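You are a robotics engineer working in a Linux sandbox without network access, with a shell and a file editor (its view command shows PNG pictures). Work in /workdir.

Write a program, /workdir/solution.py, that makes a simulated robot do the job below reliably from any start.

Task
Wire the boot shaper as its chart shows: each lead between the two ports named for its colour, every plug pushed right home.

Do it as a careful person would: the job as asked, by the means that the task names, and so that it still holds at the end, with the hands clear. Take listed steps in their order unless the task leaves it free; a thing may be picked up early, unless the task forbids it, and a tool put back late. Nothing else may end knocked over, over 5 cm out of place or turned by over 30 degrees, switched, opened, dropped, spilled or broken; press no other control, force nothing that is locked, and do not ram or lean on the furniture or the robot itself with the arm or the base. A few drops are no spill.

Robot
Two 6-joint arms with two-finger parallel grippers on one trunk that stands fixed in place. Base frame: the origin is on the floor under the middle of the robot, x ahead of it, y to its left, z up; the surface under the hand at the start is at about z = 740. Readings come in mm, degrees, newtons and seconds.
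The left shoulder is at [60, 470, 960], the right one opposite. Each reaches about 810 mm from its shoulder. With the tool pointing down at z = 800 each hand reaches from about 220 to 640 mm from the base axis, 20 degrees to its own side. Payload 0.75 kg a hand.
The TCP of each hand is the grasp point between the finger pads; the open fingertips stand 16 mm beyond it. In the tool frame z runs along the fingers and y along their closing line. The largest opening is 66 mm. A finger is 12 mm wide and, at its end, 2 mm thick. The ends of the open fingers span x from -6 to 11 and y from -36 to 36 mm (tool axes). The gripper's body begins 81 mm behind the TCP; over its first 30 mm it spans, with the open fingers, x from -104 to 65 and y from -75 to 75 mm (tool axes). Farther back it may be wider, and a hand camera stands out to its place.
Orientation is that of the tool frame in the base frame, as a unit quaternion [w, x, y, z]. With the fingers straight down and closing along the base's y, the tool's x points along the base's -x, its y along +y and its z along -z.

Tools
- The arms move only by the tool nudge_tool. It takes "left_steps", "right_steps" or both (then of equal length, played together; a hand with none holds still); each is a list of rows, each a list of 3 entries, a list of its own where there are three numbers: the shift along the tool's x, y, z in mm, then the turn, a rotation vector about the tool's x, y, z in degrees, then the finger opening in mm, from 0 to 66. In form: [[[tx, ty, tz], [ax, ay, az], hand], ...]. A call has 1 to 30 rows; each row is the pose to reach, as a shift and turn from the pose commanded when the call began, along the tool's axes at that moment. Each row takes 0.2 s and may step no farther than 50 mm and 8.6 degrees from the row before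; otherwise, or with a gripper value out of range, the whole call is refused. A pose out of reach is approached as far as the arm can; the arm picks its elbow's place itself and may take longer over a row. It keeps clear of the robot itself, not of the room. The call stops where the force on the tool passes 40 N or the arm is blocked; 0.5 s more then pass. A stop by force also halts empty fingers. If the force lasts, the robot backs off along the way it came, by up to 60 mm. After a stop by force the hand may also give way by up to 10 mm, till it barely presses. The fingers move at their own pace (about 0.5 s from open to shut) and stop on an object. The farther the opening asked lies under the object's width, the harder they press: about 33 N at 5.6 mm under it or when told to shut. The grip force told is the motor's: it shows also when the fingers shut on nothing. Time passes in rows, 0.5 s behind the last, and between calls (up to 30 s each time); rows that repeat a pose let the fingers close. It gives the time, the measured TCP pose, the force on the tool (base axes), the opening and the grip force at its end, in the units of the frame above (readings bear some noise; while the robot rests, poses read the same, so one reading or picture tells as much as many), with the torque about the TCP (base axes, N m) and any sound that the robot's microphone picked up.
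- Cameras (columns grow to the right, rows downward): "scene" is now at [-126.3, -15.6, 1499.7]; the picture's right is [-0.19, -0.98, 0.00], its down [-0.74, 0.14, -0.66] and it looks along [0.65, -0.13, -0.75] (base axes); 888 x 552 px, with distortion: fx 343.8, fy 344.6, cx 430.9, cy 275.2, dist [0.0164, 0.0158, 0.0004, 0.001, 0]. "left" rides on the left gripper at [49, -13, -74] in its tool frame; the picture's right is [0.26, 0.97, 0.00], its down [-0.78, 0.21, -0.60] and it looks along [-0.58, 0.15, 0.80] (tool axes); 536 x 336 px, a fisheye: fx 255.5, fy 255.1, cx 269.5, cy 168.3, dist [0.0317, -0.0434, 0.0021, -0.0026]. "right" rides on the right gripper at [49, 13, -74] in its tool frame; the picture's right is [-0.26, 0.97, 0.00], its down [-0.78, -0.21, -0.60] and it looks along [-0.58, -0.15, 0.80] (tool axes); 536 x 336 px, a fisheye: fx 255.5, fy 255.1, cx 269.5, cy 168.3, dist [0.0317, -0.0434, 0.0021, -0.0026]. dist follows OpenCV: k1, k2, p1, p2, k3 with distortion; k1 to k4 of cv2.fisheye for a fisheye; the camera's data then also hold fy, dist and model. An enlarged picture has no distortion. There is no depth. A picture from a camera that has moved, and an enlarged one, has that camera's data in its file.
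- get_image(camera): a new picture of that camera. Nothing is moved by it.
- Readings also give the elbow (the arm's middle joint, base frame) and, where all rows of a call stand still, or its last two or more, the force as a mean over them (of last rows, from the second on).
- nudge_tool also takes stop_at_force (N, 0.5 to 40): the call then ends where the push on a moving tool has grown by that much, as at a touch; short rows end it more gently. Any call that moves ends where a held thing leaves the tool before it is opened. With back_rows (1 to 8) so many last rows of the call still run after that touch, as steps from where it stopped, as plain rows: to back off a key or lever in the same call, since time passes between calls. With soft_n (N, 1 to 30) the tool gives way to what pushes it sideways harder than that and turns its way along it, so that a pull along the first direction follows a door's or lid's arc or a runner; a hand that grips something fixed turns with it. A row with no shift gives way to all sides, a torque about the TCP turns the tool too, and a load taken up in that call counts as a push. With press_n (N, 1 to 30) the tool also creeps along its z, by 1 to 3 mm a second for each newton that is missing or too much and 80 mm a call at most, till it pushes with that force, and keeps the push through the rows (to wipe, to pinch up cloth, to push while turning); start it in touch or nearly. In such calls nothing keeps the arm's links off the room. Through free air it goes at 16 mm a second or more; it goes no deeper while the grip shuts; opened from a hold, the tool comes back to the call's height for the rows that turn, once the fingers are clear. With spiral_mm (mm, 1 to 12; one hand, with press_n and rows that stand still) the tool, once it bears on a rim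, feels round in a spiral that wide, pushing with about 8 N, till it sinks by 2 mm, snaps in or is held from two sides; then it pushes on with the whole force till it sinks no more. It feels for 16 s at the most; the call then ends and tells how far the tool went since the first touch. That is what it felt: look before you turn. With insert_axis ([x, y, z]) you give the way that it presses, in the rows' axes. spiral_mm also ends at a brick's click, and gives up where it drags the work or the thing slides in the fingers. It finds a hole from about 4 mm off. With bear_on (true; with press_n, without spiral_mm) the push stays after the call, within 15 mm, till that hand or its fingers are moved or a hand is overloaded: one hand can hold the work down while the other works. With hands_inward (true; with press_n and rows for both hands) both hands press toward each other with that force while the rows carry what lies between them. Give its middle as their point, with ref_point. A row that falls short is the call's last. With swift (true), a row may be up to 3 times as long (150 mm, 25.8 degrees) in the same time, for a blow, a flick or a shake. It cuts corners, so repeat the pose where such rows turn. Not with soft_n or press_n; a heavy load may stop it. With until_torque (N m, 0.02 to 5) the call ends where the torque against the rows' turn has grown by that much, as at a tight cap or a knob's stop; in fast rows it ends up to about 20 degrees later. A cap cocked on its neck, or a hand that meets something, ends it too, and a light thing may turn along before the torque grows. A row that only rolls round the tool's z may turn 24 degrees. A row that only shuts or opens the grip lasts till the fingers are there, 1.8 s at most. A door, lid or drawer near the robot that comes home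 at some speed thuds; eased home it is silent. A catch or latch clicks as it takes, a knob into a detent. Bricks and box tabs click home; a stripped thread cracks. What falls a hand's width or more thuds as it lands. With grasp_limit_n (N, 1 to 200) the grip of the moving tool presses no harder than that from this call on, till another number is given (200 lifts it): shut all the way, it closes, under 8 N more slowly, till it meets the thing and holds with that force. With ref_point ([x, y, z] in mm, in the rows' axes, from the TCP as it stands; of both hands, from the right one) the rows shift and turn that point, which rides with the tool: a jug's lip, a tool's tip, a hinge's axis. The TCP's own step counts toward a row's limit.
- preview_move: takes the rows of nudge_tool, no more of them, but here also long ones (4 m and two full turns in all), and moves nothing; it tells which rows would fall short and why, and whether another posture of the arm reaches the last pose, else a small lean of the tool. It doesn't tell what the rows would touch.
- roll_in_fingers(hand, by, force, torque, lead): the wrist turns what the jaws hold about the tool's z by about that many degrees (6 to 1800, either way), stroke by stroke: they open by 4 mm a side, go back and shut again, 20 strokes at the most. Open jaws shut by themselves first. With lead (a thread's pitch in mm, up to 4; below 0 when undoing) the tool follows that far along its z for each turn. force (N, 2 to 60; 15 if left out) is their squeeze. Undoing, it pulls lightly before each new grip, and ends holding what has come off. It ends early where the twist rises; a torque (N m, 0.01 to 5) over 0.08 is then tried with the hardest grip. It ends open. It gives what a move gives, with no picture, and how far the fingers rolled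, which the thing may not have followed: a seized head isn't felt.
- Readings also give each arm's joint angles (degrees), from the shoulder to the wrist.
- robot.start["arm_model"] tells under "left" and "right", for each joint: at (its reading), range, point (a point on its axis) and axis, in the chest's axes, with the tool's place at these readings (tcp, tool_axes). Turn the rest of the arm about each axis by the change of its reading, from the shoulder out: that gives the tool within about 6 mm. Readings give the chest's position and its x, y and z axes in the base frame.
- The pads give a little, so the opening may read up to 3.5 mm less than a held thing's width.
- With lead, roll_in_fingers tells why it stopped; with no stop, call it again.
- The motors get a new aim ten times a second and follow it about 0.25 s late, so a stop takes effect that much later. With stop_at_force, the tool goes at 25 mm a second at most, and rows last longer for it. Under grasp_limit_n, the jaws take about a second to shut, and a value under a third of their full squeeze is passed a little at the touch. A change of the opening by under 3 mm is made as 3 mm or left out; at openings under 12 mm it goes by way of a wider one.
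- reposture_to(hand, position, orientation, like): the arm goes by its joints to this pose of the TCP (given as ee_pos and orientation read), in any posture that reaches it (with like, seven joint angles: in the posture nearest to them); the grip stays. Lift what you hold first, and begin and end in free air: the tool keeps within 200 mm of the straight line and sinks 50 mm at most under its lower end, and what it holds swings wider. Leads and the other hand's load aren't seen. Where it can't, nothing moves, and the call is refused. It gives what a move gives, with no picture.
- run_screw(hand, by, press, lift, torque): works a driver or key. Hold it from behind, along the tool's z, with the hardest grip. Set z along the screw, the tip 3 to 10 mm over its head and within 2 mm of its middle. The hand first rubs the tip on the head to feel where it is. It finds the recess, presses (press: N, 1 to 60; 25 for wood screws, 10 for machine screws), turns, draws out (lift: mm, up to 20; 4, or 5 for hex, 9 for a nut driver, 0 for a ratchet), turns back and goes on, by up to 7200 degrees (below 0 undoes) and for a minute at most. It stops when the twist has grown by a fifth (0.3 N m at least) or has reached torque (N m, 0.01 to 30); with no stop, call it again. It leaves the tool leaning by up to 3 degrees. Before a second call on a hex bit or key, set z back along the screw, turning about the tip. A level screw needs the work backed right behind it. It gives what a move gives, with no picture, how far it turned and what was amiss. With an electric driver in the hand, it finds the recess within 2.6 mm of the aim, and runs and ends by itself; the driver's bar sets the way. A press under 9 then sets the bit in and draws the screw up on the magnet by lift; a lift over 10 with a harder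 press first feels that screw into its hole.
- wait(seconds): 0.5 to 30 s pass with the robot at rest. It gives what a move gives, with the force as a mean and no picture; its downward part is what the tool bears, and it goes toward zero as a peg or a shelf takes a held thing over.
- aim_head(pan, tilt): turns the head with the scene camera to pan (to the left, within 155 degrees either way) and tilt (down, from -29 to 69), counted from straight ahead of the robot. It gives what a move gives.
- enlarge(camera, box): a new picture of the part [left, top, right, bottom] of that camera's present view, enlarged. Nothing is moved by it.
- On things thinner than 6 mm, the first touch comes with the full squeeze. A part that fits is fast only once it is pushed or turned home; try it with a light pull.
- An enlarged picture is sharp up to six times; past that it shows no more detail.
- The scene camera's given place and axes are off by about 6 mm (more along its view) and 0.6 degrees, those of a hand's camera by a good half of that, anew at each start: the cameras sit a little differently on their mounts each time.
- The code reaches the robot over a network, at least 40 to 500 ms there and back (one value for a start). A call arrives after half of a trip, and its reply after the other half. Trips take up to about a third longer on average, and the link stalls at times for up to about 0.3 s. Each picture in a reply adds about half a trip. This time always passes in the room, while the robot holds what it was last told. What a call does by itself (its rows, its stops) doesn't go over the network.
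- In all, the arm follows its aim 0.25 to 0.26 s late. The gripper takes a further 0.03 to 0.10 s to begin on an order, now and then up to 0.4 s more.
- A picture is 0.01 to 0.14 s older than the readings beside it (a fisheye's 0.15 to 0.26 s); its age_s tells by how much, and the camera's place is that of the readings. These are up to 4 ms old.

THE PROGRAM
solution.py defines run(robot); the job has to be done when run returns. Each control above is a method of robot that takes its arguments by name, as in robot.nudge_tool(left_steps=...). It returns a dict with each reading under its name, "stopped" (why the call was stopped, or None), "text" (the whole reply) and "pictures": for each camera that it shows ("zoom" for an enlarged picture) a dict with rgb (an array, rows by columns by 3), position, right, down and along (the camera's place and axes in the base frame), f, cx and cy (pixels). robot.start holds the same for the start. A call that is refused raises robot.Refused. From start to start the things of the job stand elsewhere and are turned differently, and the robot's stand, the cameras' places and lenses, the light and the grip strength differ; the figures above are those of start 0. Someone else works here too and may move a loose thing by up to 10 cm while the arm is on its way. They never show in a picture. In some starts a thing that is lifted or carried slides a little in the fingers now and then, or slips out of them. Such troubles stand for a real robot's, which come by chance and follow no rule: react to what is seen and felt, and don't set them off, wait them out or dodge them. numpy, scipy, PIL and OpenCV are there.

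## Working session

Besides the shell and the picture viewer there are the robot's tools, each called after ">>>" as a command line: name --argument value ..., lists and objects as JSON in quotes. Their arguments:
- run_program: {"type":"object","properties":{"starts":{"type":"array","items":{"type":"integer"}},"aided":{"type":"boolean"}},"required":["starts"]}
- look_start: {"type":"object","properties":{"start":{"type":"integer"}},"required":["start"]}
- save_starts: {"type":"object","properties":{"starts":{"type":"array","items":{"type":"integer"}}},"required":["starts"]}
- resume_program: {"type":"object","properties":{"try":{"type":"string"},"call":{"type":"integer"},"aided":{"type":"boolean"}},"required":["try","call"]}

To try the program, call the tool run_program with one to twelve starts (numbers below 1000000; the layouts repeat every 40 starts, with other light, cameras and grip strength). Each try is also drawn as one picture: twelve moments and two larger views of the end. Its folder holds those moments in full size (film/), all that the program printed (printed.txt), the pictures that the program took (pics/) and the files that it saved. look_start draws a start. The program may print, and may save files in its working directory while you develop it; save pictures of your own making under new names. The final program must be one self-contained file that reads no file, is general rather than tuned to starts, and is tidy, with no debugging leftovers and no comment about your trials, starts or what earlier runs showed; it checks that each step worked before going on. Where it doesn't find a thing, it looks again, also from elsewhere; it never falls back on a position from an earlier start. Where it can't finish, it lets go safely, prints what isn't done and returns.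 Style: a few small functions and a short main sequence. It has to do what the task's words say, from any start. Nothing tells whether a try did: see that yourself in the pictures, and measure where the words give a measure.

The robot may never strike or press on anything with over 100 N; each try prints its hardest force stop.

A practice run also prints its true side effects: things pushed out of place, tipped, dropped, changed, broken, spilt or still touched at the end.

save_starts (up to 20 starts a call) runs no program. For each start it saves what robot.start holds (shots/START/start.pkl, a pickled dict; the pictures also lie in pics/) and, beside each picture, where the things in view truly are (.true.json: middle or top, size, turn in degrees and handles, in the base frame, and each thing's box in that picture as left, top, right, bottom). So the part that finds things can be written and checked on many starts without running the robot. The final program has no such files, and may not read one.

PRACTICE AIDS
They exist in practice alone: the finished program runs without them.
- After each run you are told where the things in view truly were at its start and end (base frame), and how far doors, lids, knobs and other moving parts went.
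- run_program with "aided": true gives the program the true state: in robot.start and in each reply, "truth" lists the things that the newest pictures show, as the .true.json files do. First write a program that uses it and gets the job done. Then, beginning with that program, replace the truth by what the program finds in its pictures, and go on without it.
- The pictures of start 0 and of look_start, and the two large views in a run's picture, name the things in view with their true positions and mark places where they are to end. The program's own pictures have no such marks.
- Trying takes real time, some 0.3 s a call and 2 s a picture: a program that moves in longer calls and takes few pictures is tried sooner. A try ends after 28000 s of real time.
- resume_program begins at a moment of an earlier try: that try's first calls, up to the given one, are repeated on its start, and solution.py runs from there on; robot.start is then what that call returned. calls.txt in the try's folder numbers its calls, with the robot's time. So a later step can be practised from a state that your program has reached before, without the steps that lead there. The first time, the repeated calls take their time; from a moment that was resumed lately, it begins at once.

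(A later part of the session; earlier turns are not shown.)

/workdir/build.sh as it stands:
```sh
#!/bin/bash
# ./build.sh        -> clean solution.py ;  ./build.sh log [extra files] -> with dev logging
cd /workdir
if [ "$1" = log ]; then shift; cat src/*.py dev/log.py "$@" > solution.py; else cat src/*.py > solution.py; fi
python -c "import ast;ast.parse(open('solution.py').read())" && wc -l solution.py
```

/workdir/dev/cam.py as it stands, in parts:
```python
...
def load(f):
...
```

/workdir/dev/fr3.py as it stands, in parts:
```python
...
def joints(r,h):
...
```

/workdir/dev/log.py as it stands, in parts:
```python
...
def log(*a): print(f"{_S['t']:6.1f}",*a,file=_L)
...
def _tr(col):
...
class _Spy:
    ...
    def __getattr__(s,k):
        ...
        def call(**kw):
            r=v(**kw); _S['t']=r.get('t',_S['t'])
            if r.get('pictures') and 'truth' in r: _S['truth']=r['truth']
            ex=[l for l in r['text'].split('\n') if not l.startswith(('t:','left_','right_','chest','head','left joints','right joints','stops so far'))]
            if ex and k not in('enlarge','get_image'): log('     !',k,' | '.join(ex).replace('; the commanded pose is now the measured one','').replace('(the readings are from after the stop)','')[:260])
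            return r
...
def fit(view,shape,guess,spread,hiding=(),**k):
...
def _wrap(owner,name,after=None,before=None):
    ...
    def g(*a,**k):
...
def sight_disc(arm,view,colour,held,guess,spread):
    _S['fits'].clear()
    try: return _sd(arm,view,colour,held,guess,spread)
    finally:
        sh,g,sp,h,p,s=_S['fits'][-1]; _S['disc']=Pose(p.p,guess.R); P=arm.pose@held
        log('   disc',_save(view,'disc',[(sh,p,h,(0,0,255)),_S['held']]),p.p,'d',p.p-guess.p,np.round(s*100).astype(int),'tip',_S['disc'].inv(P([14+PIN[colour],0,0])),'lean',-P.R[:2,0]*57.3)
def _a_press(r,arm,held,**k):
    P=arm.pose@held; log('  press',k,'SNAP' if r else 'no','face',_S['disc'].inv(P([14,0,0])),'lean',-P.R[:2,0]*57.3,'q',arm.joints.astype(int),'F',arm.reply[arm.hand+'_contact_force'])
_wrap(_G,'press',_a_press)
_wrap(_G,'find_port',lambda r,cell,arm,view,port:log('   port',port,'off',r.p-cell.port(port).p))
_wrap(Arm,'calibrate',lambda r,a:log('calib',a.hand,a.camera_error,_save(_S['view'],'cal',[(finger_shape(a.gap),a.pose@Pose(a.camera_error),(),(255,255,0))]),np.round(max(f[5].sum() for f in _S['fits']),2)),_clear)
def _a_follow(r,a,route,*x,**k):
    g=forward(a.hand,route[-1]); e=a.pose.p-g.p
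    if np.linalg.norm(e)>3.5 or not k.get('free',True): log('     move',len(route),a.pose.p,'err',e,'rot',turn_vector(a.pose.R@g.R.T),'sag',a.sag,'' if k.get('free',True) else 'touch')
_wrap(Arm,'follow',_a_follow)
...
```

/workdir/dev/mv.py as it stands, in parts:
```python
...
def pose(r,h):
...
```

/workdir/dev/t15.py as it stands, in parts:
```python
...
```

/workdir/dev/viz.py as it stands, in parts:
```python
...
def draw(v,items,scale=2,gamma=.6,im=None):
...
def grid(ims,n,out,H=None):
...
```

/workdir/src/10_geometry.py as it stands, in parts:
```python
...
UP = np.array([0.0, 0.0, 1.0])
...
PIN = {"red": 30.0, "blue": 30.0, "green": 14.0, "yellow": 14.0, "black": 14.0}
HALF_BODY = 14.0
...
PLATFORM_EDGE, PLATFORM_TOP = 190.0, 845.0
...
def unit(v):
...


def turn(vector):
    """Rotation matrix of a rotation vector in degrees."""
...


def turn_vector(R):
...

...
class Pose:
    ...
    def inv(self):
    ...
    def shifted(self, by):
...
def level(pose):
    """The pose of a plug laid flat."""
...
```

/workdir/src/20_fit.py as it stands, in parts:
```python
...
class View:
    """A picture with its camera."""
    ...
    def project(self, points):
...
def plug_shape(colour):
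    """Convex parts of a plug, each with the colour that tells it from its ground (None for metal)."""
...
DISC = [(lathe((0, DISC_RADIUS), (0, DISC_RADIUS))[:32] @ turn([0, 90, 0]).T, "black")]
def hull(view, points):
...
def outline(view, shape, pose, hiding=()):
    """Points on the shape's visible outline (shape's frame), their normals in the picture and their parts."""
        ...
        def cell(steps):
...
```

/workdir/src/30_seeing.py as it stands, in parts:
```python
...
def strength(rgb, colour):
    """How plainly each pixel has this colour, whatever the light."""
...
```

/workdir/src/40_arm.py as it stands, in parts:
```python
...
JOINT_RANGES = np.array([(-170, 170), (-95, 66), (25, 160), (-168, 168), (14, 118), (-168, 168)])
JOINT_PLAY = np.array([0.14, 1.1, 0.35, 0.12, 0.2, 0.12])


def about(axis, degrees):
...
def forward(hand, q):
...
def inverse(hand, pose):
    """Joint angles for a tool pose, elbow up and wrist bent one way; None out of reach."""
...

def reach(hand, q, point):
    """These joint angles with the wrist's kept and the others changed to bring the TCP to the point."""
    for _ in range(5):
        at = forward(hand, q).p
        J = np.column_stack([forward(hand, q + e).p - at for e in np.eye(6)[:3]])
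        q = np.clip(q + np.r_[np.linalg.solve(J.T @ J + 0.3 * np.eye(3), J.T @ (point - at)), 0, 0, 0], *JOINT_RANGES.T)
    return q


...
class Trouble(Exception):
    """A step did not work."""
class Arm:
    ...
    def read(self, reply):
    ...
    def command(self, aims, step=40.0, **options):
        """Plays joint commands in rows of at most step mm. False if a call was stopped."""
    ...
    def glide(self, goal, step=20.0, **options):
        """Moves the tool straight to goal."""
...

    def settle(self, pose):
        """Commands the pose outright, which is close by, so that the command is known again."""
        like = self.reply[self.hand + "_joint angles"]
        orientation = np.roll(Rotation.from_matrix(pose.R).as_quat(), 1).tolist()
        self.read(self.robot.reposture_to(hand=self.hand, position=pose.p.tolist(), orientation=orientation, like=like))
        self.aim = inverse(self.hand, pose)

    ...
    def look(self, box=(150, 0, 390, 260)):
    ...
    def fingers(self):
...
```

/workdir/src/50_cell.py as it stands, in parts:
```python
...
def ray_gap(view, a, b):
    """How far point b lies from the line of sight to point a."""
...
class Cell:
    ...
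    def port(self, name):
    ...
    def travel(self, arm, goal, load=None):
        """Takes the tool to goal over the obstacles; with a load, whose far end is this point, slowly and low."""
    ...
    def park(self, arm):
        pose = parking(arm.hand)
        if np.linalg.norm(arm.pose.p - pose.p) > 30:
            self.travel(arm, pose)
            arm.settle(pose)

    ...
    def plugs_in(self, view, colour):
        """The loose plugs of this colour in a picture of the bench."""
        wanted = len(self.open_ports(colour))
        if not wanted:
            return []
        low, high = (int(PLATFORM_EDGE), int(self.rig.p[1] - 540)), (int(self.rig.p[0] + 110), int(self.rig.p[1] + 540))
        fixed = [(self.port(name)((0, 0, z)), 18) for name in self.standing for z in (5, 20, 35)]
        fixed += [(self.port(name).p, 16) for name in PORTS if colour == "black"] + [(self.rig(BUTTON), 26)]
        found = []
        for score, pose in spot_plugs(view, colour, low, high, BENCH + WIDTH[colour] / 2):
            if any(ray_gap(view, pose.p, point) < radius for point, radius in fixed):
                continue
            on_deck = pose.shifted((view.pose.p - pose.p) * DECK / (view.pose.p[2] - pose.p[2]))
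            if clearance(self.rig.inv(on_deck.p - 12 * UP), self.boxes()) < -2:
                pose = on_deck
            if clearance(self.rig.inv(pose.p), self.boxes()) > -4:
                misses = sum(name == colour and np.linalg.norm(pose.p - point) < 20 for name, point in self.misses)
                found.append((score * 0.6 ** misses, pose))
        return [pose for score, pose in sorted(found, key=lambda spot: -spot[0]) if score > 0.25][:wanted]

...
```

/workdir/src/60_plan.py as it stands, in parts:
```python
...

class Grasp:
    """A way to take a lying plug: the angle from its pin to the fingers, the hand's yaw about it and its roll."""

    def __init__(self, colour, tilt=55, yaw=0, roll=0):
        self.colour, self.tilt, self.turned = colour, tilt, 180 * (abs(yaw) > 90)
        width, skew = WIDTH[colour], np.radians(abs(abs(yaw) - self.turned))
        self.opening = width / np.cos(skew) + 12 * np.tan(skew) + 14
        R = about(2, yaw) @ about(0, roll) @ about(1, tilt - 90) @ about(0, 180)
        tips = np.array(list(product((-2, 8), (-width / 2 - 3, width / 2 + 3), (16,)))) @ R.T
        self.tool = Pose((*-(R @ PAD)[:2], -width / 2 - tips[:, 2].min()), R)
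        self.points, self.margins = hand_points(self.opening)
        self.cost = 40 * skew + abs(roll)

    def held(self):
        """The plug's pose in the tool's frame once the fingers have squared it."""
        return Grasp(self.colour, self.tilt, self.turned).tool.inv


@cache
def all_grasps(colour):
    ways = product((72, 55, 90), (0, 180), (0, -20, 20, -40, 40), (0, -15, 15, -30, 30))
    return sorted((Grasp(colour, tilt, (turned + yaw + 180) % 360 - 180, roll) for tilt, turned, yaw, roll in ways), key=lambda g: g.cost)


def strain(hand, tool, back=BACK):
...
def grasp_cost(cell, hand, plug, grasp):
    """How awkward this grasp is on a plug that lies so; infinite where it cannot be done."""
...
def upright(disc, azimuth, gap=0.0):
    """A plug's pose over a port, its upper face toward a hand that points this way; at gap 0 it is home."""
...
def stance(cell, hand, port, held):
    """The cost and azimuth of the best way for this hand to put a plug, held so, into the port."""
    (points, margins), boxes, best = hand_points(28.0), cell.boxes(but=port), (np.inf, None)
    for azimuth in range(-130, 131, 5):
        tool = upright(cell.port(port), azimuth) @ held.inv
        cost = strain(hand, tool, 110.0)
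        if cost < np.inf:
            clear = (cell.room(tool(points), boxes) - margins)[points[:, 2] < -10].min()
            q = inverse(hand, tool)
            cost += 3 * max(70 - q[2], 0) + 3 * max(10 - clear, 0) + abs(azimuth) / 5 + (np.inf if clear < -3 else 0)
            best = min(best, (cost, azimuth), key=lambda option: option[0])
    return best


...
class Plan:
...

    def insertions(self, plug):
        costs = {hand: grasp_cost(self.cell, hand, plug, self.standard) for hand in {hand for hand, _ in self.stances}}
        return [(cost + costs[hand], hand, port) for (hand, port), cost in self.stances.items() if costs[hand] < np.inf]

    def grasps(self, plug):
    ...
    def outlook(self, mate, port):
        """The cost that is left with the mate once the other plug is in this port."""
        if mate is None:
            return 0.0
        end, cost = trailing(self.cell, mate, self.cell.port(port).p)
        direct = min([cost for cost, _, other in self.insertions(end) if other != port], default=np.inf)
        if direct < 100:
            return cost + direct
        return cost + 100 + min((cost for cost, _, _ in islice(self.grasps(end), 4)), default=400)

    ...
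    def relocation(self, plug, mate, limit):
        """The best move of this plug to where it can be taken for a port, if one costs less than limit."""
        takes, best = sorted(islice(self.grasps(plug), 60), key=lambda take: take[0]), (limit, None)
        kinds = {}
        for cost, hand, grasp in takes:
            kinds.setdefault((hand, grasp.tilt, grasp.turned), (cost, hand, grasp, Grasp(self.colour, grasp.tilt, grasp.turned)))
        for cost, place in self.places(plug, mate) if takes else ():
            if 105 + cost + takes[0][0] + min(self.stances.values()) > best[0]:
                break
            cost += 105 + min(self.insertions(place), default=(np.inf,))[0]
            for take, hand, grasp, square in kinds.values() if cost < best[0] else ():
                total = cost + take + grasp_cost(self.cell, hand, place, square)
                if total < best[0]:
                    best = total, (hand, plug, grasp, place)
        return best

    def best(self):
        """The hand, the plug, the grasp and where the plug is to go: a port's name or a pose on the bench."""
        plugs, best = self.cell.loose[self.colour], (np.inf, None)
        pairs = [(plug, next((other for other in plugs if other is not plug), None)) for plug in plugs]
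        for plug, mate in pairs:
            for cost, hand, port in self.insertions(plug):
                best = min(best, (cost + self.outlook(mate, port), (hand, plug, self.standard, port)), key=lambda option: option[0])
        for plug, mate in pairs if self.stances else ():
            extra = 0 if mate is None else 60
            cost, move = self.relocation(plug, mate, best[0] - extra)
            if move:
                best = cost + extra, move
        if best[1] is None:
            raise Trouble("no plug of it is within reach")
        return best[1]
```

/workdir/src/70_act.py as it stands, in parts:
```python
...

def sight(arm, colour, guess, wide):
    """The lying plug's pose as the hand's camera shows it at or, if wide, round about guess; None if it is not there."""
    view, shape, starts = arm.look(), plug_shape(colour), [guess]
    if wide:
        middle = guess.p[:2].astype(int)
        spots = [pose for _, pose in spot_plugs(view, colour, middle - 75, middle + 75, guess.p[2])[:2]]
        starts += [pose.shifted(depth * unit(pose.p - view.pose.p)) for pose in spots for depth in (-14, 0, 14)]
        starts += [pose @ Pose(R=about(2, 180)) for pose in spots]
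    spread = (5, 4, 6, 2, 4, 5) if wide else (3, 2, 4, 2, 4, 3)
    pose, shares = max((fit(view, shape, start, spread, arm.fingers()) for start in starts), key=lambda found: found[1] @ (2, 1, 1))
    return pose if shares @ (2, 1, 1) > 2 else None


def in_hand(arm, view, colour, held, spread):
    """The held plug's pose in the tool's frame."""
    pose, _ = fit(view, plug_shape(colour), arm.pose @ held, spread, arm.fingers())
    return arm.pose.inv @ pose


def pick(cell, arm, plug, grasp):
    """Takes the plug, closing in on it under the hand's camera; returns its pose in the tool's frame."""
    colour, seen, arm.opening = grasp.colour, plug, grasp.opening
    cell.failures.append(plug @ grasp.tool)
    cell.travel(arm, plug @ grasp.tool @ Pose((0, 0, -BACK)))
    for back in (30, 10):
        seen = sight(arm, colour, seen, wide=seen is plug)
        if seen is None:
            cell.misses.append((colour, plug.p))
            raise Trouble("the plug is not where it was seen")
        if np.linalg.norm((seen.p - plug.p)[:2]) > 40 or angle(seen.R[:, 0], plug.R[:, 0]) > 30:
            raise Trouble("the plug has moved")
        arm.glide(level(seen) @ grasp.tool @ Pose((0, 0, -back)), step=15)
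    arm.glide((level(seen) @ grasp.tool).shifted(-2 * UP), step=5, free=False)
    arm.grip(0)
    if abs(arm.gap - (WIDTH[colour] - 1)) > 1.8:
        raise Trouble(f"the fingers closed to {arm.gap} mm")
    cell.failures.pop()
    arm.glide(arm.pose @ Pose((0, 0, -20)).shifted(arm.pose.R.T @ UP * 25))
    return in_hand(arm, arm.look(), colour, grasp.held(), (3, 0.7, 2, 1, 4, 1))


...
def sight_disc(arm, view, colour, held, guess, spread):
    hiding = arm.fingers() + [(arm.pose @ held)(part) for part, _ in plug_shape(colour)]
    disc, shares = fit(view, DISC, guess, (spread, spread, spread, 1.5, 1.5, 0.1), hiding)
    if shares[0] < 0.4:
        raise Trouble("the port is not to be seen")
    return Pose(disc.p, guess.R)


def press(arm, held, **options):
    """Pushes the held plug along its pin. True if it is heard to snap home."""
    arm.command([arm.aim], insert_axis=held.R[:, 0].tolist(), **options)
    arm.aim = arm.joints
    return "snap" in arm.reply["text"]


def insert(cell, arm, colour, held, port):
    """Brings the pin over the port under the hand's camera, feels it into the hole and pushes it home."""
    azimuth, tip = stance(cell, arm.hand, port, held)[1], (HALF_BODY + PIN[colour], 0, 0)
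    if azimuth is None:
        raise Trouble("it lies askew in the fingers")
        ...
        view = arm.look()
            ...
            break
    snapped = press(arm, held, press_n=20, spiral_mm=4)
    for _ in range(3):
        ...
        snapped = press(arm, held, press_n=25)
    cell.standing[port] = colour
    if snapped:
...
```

>>> resume_program --try "runs/015_start22" --call 26 --aided true

```text
start 22: the program ran to its end; ended at 60 s after 18 calls; force stops 0; side effects: red lead a is still touched; picture: runs/016_start22/film.png
truly, at the start (base frame, mm): red lead middle [463.0, 193.0, 743.0]; red plug middle [399.0, 336.0, 747.0], turned -58.0 degrees; red plug middle [425.0, 41.0, 747.0], turned -117.0 degrees; green lead middle [433.0, -361.0, 743.0]; green plug middle [483.0, -224.0, 746.0], turned 151.0 degrees; green plug middle [468.0, -504.0, 746.0], turned 11.0 degrees; black lead middle [327.0, 158.0, 743.0]; black plug middle [274.0, 298.0, 746.0], turned -14.0 degrees; black plug middle [279.0, 18.0, 746.0], turned -164.0 degrees; yellow lead middle [461.0, -220.0, 743.0]; yellow plug middle [461.0, -72.0, 746.0], turned -30.0 degrees; yellow plug middle [372.0, -337.0, 746.0], turned 167.0 degrees; blue lead middle [485.0, -295.0, 748.0]; blue plug middle [525.0, -146.0, 747.0], turned -139.0 degrees; blue plug middle [529.0, -442.0, 747.0], turned -15.0 degrees
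truly, at the end (base frame, mm): red lead middle [583.0, 160.0, 793.0]; red plug middle [579.0, 240.0, 794.0], turned -3.0 degrees; red plug middle [467.0, 67.0, 747.0], turned -95.0 degrees; green lead middle [433.0, -361.0, 743.0]; green plug middle [483.0, -224.0, 746.0], turned 151.0 degrees; green plug middle [468.0, -504.0, 746.0], turned 11.0 degrees; black lead middle [327.0, 158.0, 743.0]; black plug middle [274.0, 298.0, 746.0], turned -14.0 degrees; black plug middle [279.0, 18.0, 746.0], turned -164.0 degrees; yellow lead middle [461.0, -220.0, 743.0]; yellow plug middle [461.0, -72.0, 746.0], turned -30.0 degrees; yellow plug middle [372.0, -337.0, 746.0], turned 167.0 degrees; blue lead middle [485.0, -295.0, 748.0]; blue plug middle [525.0, -146.0, 747.0], turned -139.0 degrees; blue plug middle [529.0, -442.0, 747.0], turned -15.0 degrees; thumb nut middle [397.0, 619.0, 747.0], turned -90.0 degrees
   0.0 J [ 0.   -0.56 -0.33  0.05  0.12  0.  ]
  48.6 5 dp [-0.1  0.   0. ] rot [0. 0. 0.] lag [ 0.01  1.63  0.55 -0.2  -0.44  0.02] tau [-0.1   1.95  1.03 -0.25 -0.43 -0.02] F [-0.4, 0.7, 3.4] ['[580, 240, 800]', '2 [467, 67, 747]']
  50.0 10 dp [0.  0.1 0. ] rot [-0.15 -0.1  -0.21] lag [-0.1   2.19  0.61 -1.23 -0.57  0.8 ] tau [ 0.25  3.76  1.7  -0.34 -1.17 -0.02] F [-2.8, 0.3, 6.8] ['[580, 240, 800]', '2 [467, 67, 747]']
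  51.3 15 dp [0.  0.2 0.1] rot [-0.15 -0.1  -0.21] lag [-0.11  2.73  0.82 -1.35 -0.8   0.8 ] tau [ 0.04  6.03  5.4  -0.94 -1.12  0.02] F [6.5, -2.6, 9.0] ['[580, 240, 800]', '2 [467, 67, 747]']
  52.7 20 dp [-0.1  0.2  0.1] rot [-0.15 -0.1  -0.21] lag [-0.11  3.27  1.01 -1.47 -1.05  0.82] tau [ 0.27  7.94  6.37 -1.13 -1.7  -0.  ] F [5.4, -2.9, 12.4] ['[580, 240, 800]', '2 [467, 67, 747]']
  54.0 25 dp [-0.5  0.5 -0.5] rot [-0.3   0.05 -0.16] lag [-0.15  3.81  1.15 -1.61 -1.14  1.  ] tau [-0.6   8.8   5.85 -1.   -2.47  0.01] F [2.0, 0.0, 14.5] ['[579, 240, 800]', '1 [467, 67, 748]']
  55.4 30 dp [-1.   0.8 -1.2] rot [-0.26  0.31 -0.01] lag [-0.13  4.32  1.4  -1.04 -1.3   0.45] tau [-1.17 10.71  6.37 -1.05 -2.89 -0.  ] F [0.7, 1.9, 18.7] ['[579, 240, 799]', '0 [467, 67, 748]']
  56.8 35 dp [-1.7  0.5 -5.1] rot [ 0.    0.82 -0.26] lag [-0.14  4.45  1.75 -0.96 -1.22  0.03] tau [-0.84 10.95  7.83 -1.35 -3.04  0.01] F [4.6, -0.6, 17.5] ['[579, 240, 795]', '1 [467, 67, 747]']
  58.1 40 dp [-1.6  0.8 -5.8] rot [-0.15  0.82 -0.22] lag [-0.2   4.89  1.94 -1.42 -1.44  0.51] tau [-0.67 12.12  9.77 -1.51 -3.12  0.17] F [8.8, -3.0, 18.5] ['[579, 240, 794]', '1 [467, 67, 747]']
  59.5 45 dp [-1.7  0.7 -6.2] rot [ 0.06  0.97 -0.37] lag [-0.21  5.4   2.22 -1.25 -1.54 -0.01] tau [-1.89 13.34 11.45 -1.85 -3.8   0.07] F [13.3, -2.4, 19.6] ['[579, 240, 794]', '1 [467, 67, 747]']
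```

>>> resume_program --try "runs/015_start22" --call 112 --aided true

```text
start 22: the program ran to its end; ended at 221 s after 16 calls; force stops 1, the hardest at 40 N; side effects: black lead a is still touched; picture: runs/017_start22/film.png
truly, at the start (base frame, mm): red lead middle [463.0, 193.0, 743.0]; red plug middle [399.0, 336.0, 747.0], turned -58.0 degrees; red plug middle [425.0, 41.0, 747.0], turned -117.0 degrees; green lead middle [433.0, -361.0, 743.0]; green plug middle [483.0, -224.0, 746.0], turned 151.0 degrees; green plug middle [468.0, -504.0, 746.0], turned 11.0 degrees; black lead middle [327.0, 158.0, 743.0]; black plug middle [274.0, 298.0, 746.0], turned -14.0 degrees; black plug middle [279.0, 18.0, 746.0], turned -164.0 degrees; yellow lead middle [461.0, -220.0, 743.0]; yellow plug middle [461.0, -72.0, 746.0], turned -30.0 degrees; yellow plug middle [372.0, -337.0, 746.0], turned 167.0 degrees; blue lead middle [485.0, -295.0, 748.0]; blue plug middle [525.0, -146.0, 747.0], turned -139.0 degrees; blue plug middle [529.0, -442.0, 747.0], turned -15.0 degrees
truly, at the end (base frame, mm): red lead middle [553.0, 169.0, 789.0]; red plug middle [579.0, 240.0, 800.0], turned -3.0 degrees; red plug middle [410.0, 122.0, 747.0], turned -134.0 degrees; green lead middle [433.0, -361.0, 743.0]; green plug middle [483.0, -224.0, 746.0], turned 151.0 degrees; green plug middle [468.0, -504.0, 746.0], turned 11.0 degrees; black lead middle [420.0, -21.0, 780.0]; black plug middle [394.0, -50.0, 797.0], turned -87.0 degrees; black plug middle [301.0, -6.0, 747.0], turned -109.0 degrees; yellow lead middle [461.0, -220.0, 743.0]; yellow plug middle [461.0, -72.0, 746.0], turned -30.0 degrees; yellow plug middle [372.0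, -337.0, 746.0], turned 167.0 degrees; blue lead middle [485.0, -295.0, 748.0]; blue plug middle [525.0, -146.0, 747.0], turned -139.0 degrees; blue plug middle [529.0, -442.0, 747.0], turned -15.0 degrees; spares box lid flap middle [472.0, -727.0, 741.0], turned to 0.0 degrees (shut 90.0, open 0.0)
truly, parts that move: spares box lid flap turns from 90 (shut) to 0 (open) degrees: 0 at the start, 0 to 0 on the way, 0 at the end
   0.0 J [ 0.   -0.6  -0.35 -0.09  0.08  0.  ]
 211.7 5 dp [0.  0.1 0.1] rot [0.   0.08 0.14] lag [ 0.02  1.72  0.5   0.39 -0.26  0.04] tau [-0.08  2.26  0.34  0.16 -0.62  0.  ] F [-2.6, 3.9, 4.5] ['[394, -52, 803]', '6 [300, -8, 748]']
 213.1 10 dp [0.  0.1 0. ] rot [-0.07  0.07 -0.04] lag [-0.04  2.21  0.82  0.51 -0.66 -0.04] tau [-0.1   4.56  2.41  0.62 -0.61  0.04] F [-0.5, 0.8, 7.8] ['[394, -52, 803]', '5 [301, -6, 747]']
 214.4 15 dp [0.  0.2 0. ] rot [-0.07  0.01  0.18] lag [ 0.02  2.87  0.87  1.05 -0.6  -0.29] tau [ 0.02  6.27  3.62  0.86 -1.06 -0.07] F [0.0, 0.4, 10.2] ['[394, -52, 803]', '5 [301, -6, 747]']
 215.8 20 dp [-0.1  0.3  0. ] rot [-0.   0.3  0.2] lag [-0.01  3.43  1.18  0.87 -0.86  0.27] tau [ 0.45  7.73  4.19  1.23 -1.7   0.09] F [-1.3, 1.1, 12.7] ['[394, -52, 803]', '5 [301, -6, 747]']
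 217.1 25 dp [ 0.   0.2 -0.1] rot [-0.07  0.23  0.24] lag [ 0.    3.98  1.39  1.3  -1.    0.  ] tau [-0.4  10.8   7.16  1.7  -1.48 -0.07] F [3.1, -2.4, 16.8] ['[394, -52, 803]', '5 [301, -6, 747]']
 218.5 30 dp [ 0.   0.4 -0.1] rot [-0.25  0.34  0.46] lag [-0.    4.58  1.42  2.07 -1.16 -0.38] tau [ 0.63 12.89  7.91  2.12 -2.02  0.06] F [0.1, -2.1, 20.5] ['[394, -52, 803]', '5 [301, -6, 747]']
 219.9 35 dp [-0.1  0.4 -0.2] rot [-0.07  0.16  0.46] lag [ 0.06  5.21  1.63  2.05 -1.1  -0.32] tau [ 0.5  15.54 10.45  2.51 -2.18 -0.12] F [3.2, -5.4, 23.9] ['[394, -52, 803]', '5 [301, -6, 747]']
 221.2      ! nudge_tool heard: snap
 221.2 40 dp [-0.7  2.6 -6.6] rot [0.91 0.3  0.48] lag [ 0.06  5.41  1.77  1.37 -0.85  0.21] tau [ 0.13 14.25  9.74  2.4  -1.81 -0.12] F [3.4, -5.1, 21.6] ['[394, -50, 797]', '0 [301, -6, 747]']
```

```bash
cd /workdir; cat >> dev/viz.py <<'EOF'
def loadr(f):
    d,fits=pickle.load(open(glob.glob(f+'*.vw')[0],'rb')); v=View.__new__(View); v.__dict__=d; v.pose=Pose(*v.pose); v.rgb=cv2.imdecode(v.rgb,1).astype(np.float32)
    return v,[(Pose(a,b),sp,h,Pose(c,e),sh) for a,b,sp,h,c,e,sh in fits]
EOF
cat > dev/t17.py <<'EOF'
exec(open('dev/viz.py').read())
for n in ('008','010','012','035','037','039'):
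    v,F=loadr('runs/015_start22/v'+n); g,sp,h,r,sh=F[-1]
    out=[]
    for tl in((0,0),(3,0),(0,-3)):
        d,s=fit(v,DISC,Pose(r.p,turn([*tl,0])),(3,3,3,4,4,.1),h); out.append(f"{d.R[:2,2]*57.3} {d.p-r.p}")
    print(n,'guess',g.R[:2,2]*57.3,*out)
import time
ims=[]
for n in ('025','031','032','033'):
    v,F=loadr('runs/015_start22/v'+n); print(n,[(np.round(r.p).tolist(),np.round(sh,1).tolist()) for g,sp,h,r,sh in F][:9])
    c=v.project(F[0][3].p).astype(int); ims.append(cv2.resize((255*(v.rgb[max(c[1]-130,0):c[1]+110,c[0]-70:c[0]+70,::-1]/255)**.7).astype(np.uint8),None,fx=2.4,fy=2.4,interpolation=cv2.INTER_CUBIC))
grid(ims,4,'tmp/a.png'); a=cv2.imread('tmp/a.png'); b=cv2.imread(glob.glob('runs/015_start22/v028*jpg')[0]); print(b.shape); grid([a,cv2.resize(b,None,fx=1.5,fy=1.5)],1,'tmp/a.png') if 0 else cv2.imwrite('tmp/b.png',cv2.resize(b,None,fx=1.5,fy=1.5))
EOF
python dev/t17.py
```

```text
008 guess [-0.26  0.48] [1.03 1.15] [ 1.21  0.03 -0.61] [1.03 0.98] [ 1.22  0.03 -0.61] [0.93 1.16] [ 1.37  0.03 -0.69]
010 guess [-0.26  0.48] [0.52 1.29] [-0.07 -0.01  0.04] [0.52 1.25] [-0.07 -0.01  0.04] [0.49 1.29] [-0.03 -0.01  0.02]
012 guess [-0.26  0.48] [0.52 1.31] [-0.06 -0.01  0.03] [0.52 1.28] [-0.06 -0.01  0.03] [0.49 1.31] [-0.02 -0.    0.01]
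035 guess [1.34 1.84] [1.39 1.44] [-0.01  0.09  0.04] [1.38 1.33] [-0.02  0.25  0.1 ] [1.23 1.43] [-0.01  0.06  0.03]
037 guess [1.34 1.84] [1.64 1.67] [-0.03  0.17  0.08] [1.65 1.64] [-0.04  0.21  0.1 ] [1.62 1.66] [-0.04  0.17  0.08]
039 guess [1.34 1.84] [1.71 1.61] [-0.01  0.04  0.02] [1.71 1.58] [-0.02  0.08  0.04] [1.68 1.61] [-0.01  0.04  0.02]
025 [([273.0, 293.0, 759.0], [0.8, 0.8, 0.8]), ([302.0, 257.0, 760.0], [0.3, 0.0, 0.0]), ([306.0, 256.0, 746.0], [0.6, 0.2, 0.0]), ([307.0, 255.0, 733.0], [0.7, 0.2, 0.0]), ([273.0, 291.0, 758.0], [0.6, 0.8, 0.8]), ([272.0, 290.0, 748.0], [0.5, 0.7, 0.9]), ([270.0, 287.0, 723.0], [0.4, 0.8, 0.9]), ([309.0, 249.0, 746.0], [0.0, 0.0, 0.8]), ([273.0, 291.0, 762.0], [0.8, 0.8, 0.5])]
031 [([280.0, 277.0, 737.0], [0.6, 0.3, 0.7]), ([319.0, 233.0, 759.0], [0.8, 0.1, 0.0]), ([322.0, 236.0, 747.0], [0.8, 0.2, 0.0]), ([330.0, 232.0, 732.0], [0.0, 1.0, 0.0]), ([339.0, 190.0, 759.0], [0.0, 0.0, 0.0]), ([345.0, 188.0, 747.0], [0.0, 0.0, 0.0]), ([350.0, 186.0, 734.0], [0.0, 0.0, 0.0]), ([325.0, 231.0, 745.0], [0.0, 0.0, 0.8]), ([343.0, 188.0, 745.0], [0.0, 0.0, 0.0])]
032 [([283.0, 277.0, 742.0], [0.8, 0.4, 0.8])]
033 [([278.0, 262.0, 790.0], [0.2, 0.5, 0.3])]
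(549, 888, 3)
```

View /workdir/tmp/a.png

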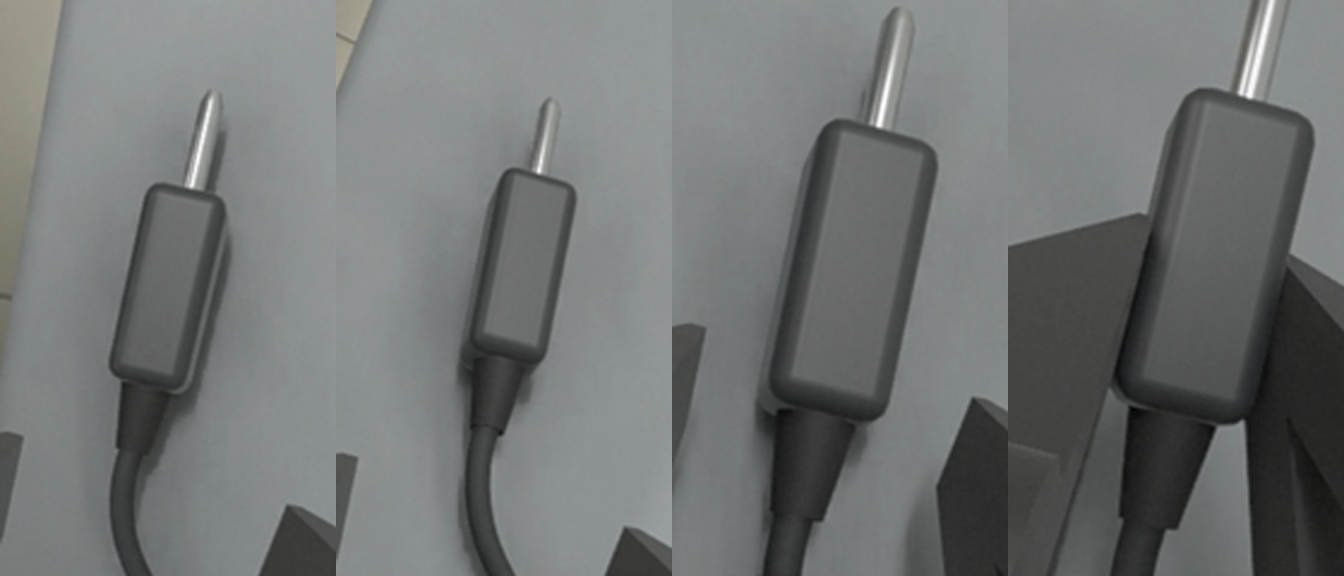

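View /workdir/tmp/b.png

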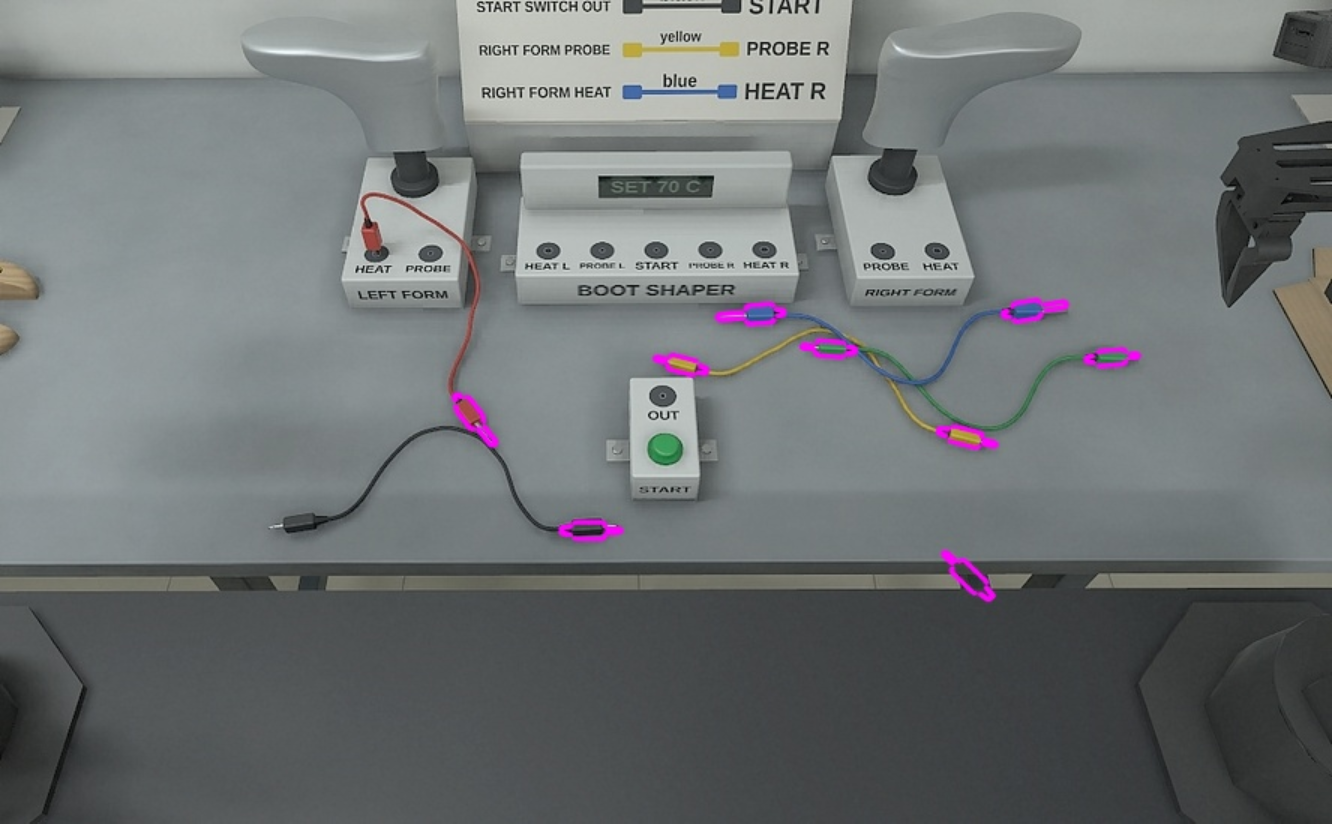

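```bash
cd /workdir && cat >> src/30_seeing.py <<'EOF'


def seek(view, shape, guesses, hiding, radius=45):
    """Slides the shape's outline at each guess over the picture; returns the poses that match, the best first."""
    rgb = cv2.pyrDown(view.rgb)
    clear = np.ones(rgb.shape[:2], np.float32)
    for part in hiding:
        cv2.fillConvexPoly(clear, (hull(view, part)[1] / 2).astype(np.int32), 0)
    fields = []
    for _, colour in shape:
        paint = strength(rgb, colour or "black")
        fall = -ndimage.gaussian_filter(paint, 1, (0, 1)) - 1j * ndimage.gaussian_filter(paint, 1, (1, 0))
        fall *= cv2.erode(clear, np.ones((5, 5))) / (np.abs(fall) + 0.02)
        fields.append(np.pad(fall if colour else fall ** 2, radius))
    found = []
    for guess in guesses:
        points, normals, parts = outline(view, shape, guess)
        score = np.zeros((2 * radius + 1, 2 * radius + 1))
        for (u, v), normal, k in zip((view.project(guess(points)) / 2).astype(int), normals @ (1, -1j), parts):
            window = fields[k][v:v + 2 * radius + 1, u:u + 2 * radius + 1]
            score += (window * normal).real if shape[k][1] else 0.7 * (window * normal ** 2).real
        shift = 2 * (np.array(np.unravel_index(score.argmax(), score.shape))[::-1] - radius)
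        depth = view.pose.inv(guess.p)[2]
        found.append((score.max(), guess.shifted(view.pose.R[:, :2] @ (shift * depth / view.f))))
    return [pose for _, pose in sorted(found, key=lambda match: -match[0])]
EOF
cat > dev/t18.py <<'EOF'
exec(open('dev/viz.py').read())
import time,sys
ims=[]
for n,col in (('025','black'),('031','black'),('029','black'),('004','red'),('017','red')):
    v,F=loadr('runs/015_start22/v'+n); g,sp,h,r,sh=F[0]; t=time.time(); shape=plug_shape(col)
    G=[g.shifted(d*unit(g.p-v.pose.p))@Pose(R=about(2,y)) for d in(-16,0,16) for y in range(-18,19,6)]
    S=seek(v,shape,G,h); t1=time.time()
    R=[fit(v,shape,s,(3,2,6,2,4,4),h) for s in S[:3]]; print(n,round(t1-t,2),round(time.time()-t1,2),[(np.round(p.p).tolist(),np.round(s,2).tolist()) for p,s in R])
    ims.append(draw(v,[(shape,max(R,key=lambda r:r[1]@(2,1,1))[0],h,(255,255,0))],1))
grid(ims,5,'tmp/a.png',330)
EOF
python dev/t18.py
```

```text
025 0.2 0.25 [([274.0, 293.0, 765.0], [0.84, 0.73, 0.83]), ([271.0, 297.0, 748.0], [0.58, 0.82, 0.98]), ([268.0, 296.0, 729.0], [0.47, 0.74, 0.97])]
031 0.18 0.22 [([279.0, 277.0, 749.0], [0.98, 0.71, 0.91]), ([279.0, 273.0, 755.0], [0.97, 0.69, 0.77]), ([280.0, 280.0, 733.0], [0.56, 0.49, 0.79])]
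029 0.19 0.18 [([218.0, -289.0, 741.0], [0.13, 0.0, 0.33]), ([211.0, -292.0, 725.0], [0.19, 0.27, 0.29]), ([216.0, -288.0, 741.0], [0.21, 0.62, 0.36])]
004 0.19 0.24 [([396.0, 331.0, 746.0], [1.0, 0.83, 0.84]), ([396.0, 332.0, 744.0], [1.0, 0.79, 0.86]), ([396.0, 331.0, 746.0], [1.0, 0.83, 0.84])]
017 0.21 0.26 [([470.0, 73.0, 750.0], [1.0, 0.5, 1.0]), ([470.0, 73.0, 746.0], [1.0, 0.9, 1.0]), ([470.0, 73.0, 750.0], [1.0, 0.52, 1.0])]
```

```bash
cd /workdir && python - <<'EOF'
s=open('src/40_arm.py').read()
s=s.replace("JOINT_PLAY = np.array([0.14, 1.1, 0.35, 0.12, 0.2, 0.12])","JOINT_PLAY = np.array([0.14, 1.1, 0.35, 0.12, 0.2, 0.12])\nJOINT_STIFFNESS = np.array([3.0, 3.3, 6.5, 1.3, 2.2, 1.0])  # N m to a degree")
s=s.replace('''def reach(hand, q, point):
    """These joint angles with the wrist's kept and the others changed to bring the TCP to the point."""
    for _ in range(5):
        at = forward(hand, q).p
        J = np.column_stack([forward(hand, q + e).p - at for e in np.eye(6)[:3]])
        q = np.clip(q + np.r_[np.linalg.solve(J.T @ J + 0.3 * np.eye(3), J.T @ (point - at)), 0, 0, 0], *JOINT_RANGES.T)
    return q
''','''def levers(hand, q):
    """How far the TCP goes for a degree of each joint."""
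    return np.array([forward(hand, q + 0.01 * e).p - forward(hand, q).p for e in np.eye(6)]) * 100


def reach(hand, q, point):
    """These joint angles with the wrist's kept and the others changed to bring the TCP to the point."""
    for _ in range(4):
        J = levers(hand, q)[:3]
        q = q + np.r_[np.linalg.solve(J @ J.T + 0.3 * np.eye(3), J @ (point - forward(hand, q).p)), 0, 0, 0]
        q = np.clip(q, *JOINT_RANGES.T)
    return q
''')
s=s.replace('''    def settle(self, pose):''','''    def push(self, pose, force):
        """Bears on what is at this pose with this force, leading each joint by what it yields to its share."""
        q = inverse(self.hand, pose)
        if q is None:
            raise Trouble(f"out of the {self.hand} arm's reach")
        torques = np.degrees(levers(self.hand, q) @ force) / 1000
        self.command([q + self.sag + torques / JOINT_STIFFNESS + JOINT_PLAY * np.tanh(3 * torques)], step=15.0)

    def relax(self):
        self.command([self.joints + self.sag])

    def settle(self, pose):''')
open('src/40_arm.py','w').write(s)

s=open('src/50_cell.py').read()
s=s.replace('''            self.travel(arm, pose)
            arm.settle(pose)''','''            sag = arm.sag
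            self.travel(arm, pose)
            arm.settle(pose)
            arm.sag = sag''')
s=s.replace("low, high = (int(PLATFORM_EDGE), int(self.rig.p[1] - 540))","low, high = (int(max(PLATFORM_EDGE - 30, self.rig.p[0] - 360)), int(self.rig.p[1] - 540))")
s=s.replace("            if any(ray_gap(view","            if self.rig.inv(pose.p)[0] < -328 or any(ray_gap(view")
open('src/50_cell.py','w').write(s)

s=open('src/60_plan.py').read()
s=s.replace('''@cache
def all_grasps(colour):
    ways = product((72, 55, 90), (0, 180), (0, -20, 20, -40, 40), (0, -15, 15, -30, 30))
    return sorted((Grasp(colour, tilt, (turned + yaw + 180) % 360 - 180, roll) for tilt, turned, yaw, roll in ways), key=lambda g: g.cost)
''','''@cache
def all_grasps(colour):
    ways = product((72, 55, 90), (0, 180), (0, -15, 15, -30, 30), (0, -15, 15, -30, 30))
    return sorted((Grasp(colour, tilt, (turned + yaw + 180) % 360 - 180, roll) for tilt, turned, yaw, roll in ways), key=lambda g: g.cost)
''')
s=s.replace("self.colour, self.tilt, self.turned = colour, tilt, 180 * (abs(yaw) > 90)","self.colour, self.tilt, self.turned = colour, tilt, 180 * (abs(yaw) > 90)\n        self.insertable = tilt == 55 and not self.turned and abs(roll) < 20")
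s=s.replace("self.cost = 40 * skew + abs(roll)","self.cost = 50 * skew + 1.5 * abs(roll)")
s=s.replace('''    def insertions(self, plug):
        costs = {hand: grasp_cost(self.cell, hand, plug, self.standard) for hand in {hand for hand, _ in self.stances}}
        return [(cost + costs[hand], hand, port) for (hand, port), cost in self.stances.items() if costs[hand] < np.inf]
''','''    def insertions(self, plug, grasps=None):
        """The cost, hand, grasp and port of each way to take this plug straight to a port."""
        grasps = grasps or [grasp for grasp in all_grasps(self.colour) if grasp.insertable]
        takes = {hand: cheapest((grasp_cost(self.cell, hand, plug, grasp), grasp) for grasp in grasps) for hand, _ in self.stances}
        return [(cost + takes[hand][0], hand, takes[hand][1], port) for (hand, port), cost in self.stances.items() if takes[hand][0] < np.inf]
''')
s=s.replace("direct = min([cost for cost, _, other in self.insertions(end) if other != port], default=np.inf)","direct = cheapest(way for way in self.insertions(end) if way[3] != port)[0]")
s=s.replace("cost += 105 + min(self.insertions(place), default=(np.inf,))[0]","cost += 105 + cheapest(self.insertions(place, [self.standard]))[0]")
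s=s.replace('''            for cost, hand, port in self.insertions(plug):
                best = min(best, (cost + self.outlook(mate, port), (hand, plug, self.standard, port)), key=lambda option: option[0])''','''            for cost, hand, grasp, port in self.insertions(plug):
                best = cheapest([best, (cost + self.outlook(mate, port), (hand, plug, grasp, port))])''')
s=s.replace("best = min(best, (cost, azimuth), key=lambda option: option[0])","best = cheapest([best, (cost, azimuth)])")
s=s.replace('''class Grasp:''','''def cheapest(options):
    return min(options, key=lambda option: option[0], default=(np.inf, None))


class Grasp:''')
open('src/60_plan.py','w').write(s)

s=open('src/70_act.py').read()
i=s.index('def sight('); j=s.index('def in_hand')
s=s[:i]+'''def sight(arm, colour, guess):
    """The lying plug's pose as the hand's camera shows it round about guess; None if it is not there."""
    view, shape = arm.look(), plug_shape(colour)
    guesses = [guess.shifted(depth * unit(guess.p - view.pose.p)) @ Pose(R=about(2, yaw)) for depth in (-8, 0, 8) for yaw in range(-18, 19, 6)]
    fits = [fit(view, shape, start, (3, 2, 4, 2, 4, 4), arm.fingers()) for start in seek(view, shape, guesses, arm.fingers())[:3]]
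    pose, shares = max(fits, key=lambda found: found[1] @ (2, 1, 1))
    return pose if shares @ (2, 1, 1) > 2.2 else None


'''+s[j:]
s=s.replace("sight(arm, colour, seen, wide=seen is plug)","sight(arm, colour, seen)")
s=s.replace('''        arm.glide(level(seen) @ grasp.tool @ Pose((0, 0, -back)), step=15)
    arm.glide((level(seen) @ grasp.tool).shifted(-2 * UP), step=5, free=False)
''','''        tool = level(seen) @ grasp.tool
        arm.glide((tool @ Pose((0, 0, -back))).shifted(6 * UP), step=15)
    arm.glide(tool, step=5, free=False)
    arm.push(tool, -4 * UP)
    arm.relax()
''').replace("for back in (30, 10):","for back in (25, 4):")
s=s.replace("(spread, spread, spread, 1.5, 1.5, 0.1)","(spread, spread, spread, 2.5, 2.5, 0.1)").replace("return Pose(disc.p, guess.R)","return disc")
i=s.index('def press('); j=s.index('def insert(')
s=s[:i]+'''def face_gap(arm, held, disc):
    return disc.inv(arm.pose(held.p))[2] - HALF_BODY


def push_home(arm, held, disc, azimuth):
    """Pushes the plug down its hole, harder and harder and at last with a wiggle. True if it is heard to snap home."""
    for force, sway in PUSHES:
        pose = upright(disc, azimuth, face_gap(arm, held, disc) - 1) @ held.inv
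        arm.push(pose, np.r_[sway, 0] - force * disc.R[:, 2])
        if "snap" in arm.reply["text"]:
            break
    snapped = "snap" in arm.reply["text"]
    arm.relax()
    return snapped


'''+s[j:]
s=s.replace("def sight(arm","PUSHES = [(force, (0, 0)) for force in (12, 18, 22, 25, 28, 31)] + [(31, sway) for sway in ((5, 0), (-5, 0), (0, 5), (0, -5))]\n\n\ndef sight(arm",1)
i=s.index('    snapped = press(arm, held, press_n=20'); j=s.index('    cell.standing[port] = colour')
s=s[:i]+'''    arm.command([arm.aim], press_n=8, spiral_mm=4, insert_axis=held.R[:, 0].tolist())
    arm.aim, snapped = arm.joints, "snap" in arm.reply["text"]
    if face_gap(arm, held, disc) > PIN[colour] - 4:
        raise Trouble("the pin did not find the hole")
    for _ in range(2):
        if not snapped:
            snapped = push_home(arm, held, disc, azimuth)
            held = in_hand(arm, arm.look(), colour, held, (2, 0.7, 2, 1, 4, 1))
'''+s[j:]
open('src/70_act.py','w').write(s)

s=open('dev/log.py').read()
i=s.index('def _a_press'); j=s.index("_wrap(_G,'find_port'")
s=s[:i]+'''def _a_push(r,arm,pose,force):
    e=arm.pose.p-pose.p
    if np.linalg.norm(force)>8: log('    push',np.round(force).astype(int),'err',e,'rot',turn_vector(arm.pose.R@pose.R.T),'F',arm.reply[arm.hand+'_contact_force'],'gap %.1f'%face_gap(arm,_S['h'],_S['disc']))
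    else: log('    touch',arm.pose.p,'err',e)
_wrap(Arm,'push',_a_push)
def _b_home(arm,held,disc,az):
    _S['h']=held; P=disc.inv@arm.pose@held; log('  HOME az',az,'face',P([14,0,0]),'lean',-P.R[:2,0]*57.3,'q',arm.joints.astype(int),_tr(_S['col']))
_wrap(_G,'push_home',None,_b_home)
'''+s[j:]
s=s.replace("_S['disc']=Pose(p.p,guess.R); P=arm.pose@held","_S['disc']=p; P=arm.pose@held").replace("'lean',-P.R[:2,0]*57.3)\ndef","'lean',-(p.inv@P).R[:2,0]*57.3,'n',p.R[:2,2]*57.3)\ndef")
s=s.replace("if np.linalg.norm(e)>3.5 or not k.get('free',True): log(","if np.linalg.norm(e)>(6 if len(route)<8 else 12) or 'stop_at_force' in k: log(")
s=s.replace("""if ex and k not in('enlarge','get_image'): log('     !',k,' | '.join(ex)""","""if ex and k not in('enlarge','get_image'): log('     !',' | '.join(ex).replace('; the commanded pose now lies on the row\\'s line, as far along as the tool got','').replace('it sank and bears again, or is held from two sides','sank').replace('tool went since the first touch','went').replace('the force on the tool','F')""")
open('dev/log.py','w').write(s)
EOF
./build.sh log; python dev/t15.py 22 | cut -c1-150
```

```text
1089 solution.py
22 [578.75 -51.34 740.  ] 2.0s
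   red (394,322,84) (418,49,-84) | left (394,322,84) t55/0 c0 -> LEFT FORM HEAT | {('l', 'RM HEAT'): 0, ('l', 'HEAT L'): 2} 0.8s
   green (466,-508,-84) (476,-228,84) | right (466,-508,-84) t55/0 c0 -> PROBE L | {('l', 'M PROBE'): 0, ('l', 'PROBE L'): 30, ('r', 'PROBE L'): 40} 0
   black (622,53,-120) (620,-51,-108) | no plug of it is within reach | {('l', 'TCH OUT'): 17, ('l', 'START'): 92, ('r', 'TCH OUT'): 17, ('r', 'START'
   yellow (369,-339,-102) (455,-78,66) | right (369,-339,-102) t55/0 c0 -> RIGHT FORM PROBE | {('r', 'M PROBE'): 0, ('r', 'PROBE R'): 0} 0.7s
   blue (528,-438,-78) (522,-159,96) | right (528,-438,-78) t72/0 c0 -> (475,-411,-80) | {('r', 'RM HEAT'): 1, ('r', 'HEAT R'): 0} 0.8s
```

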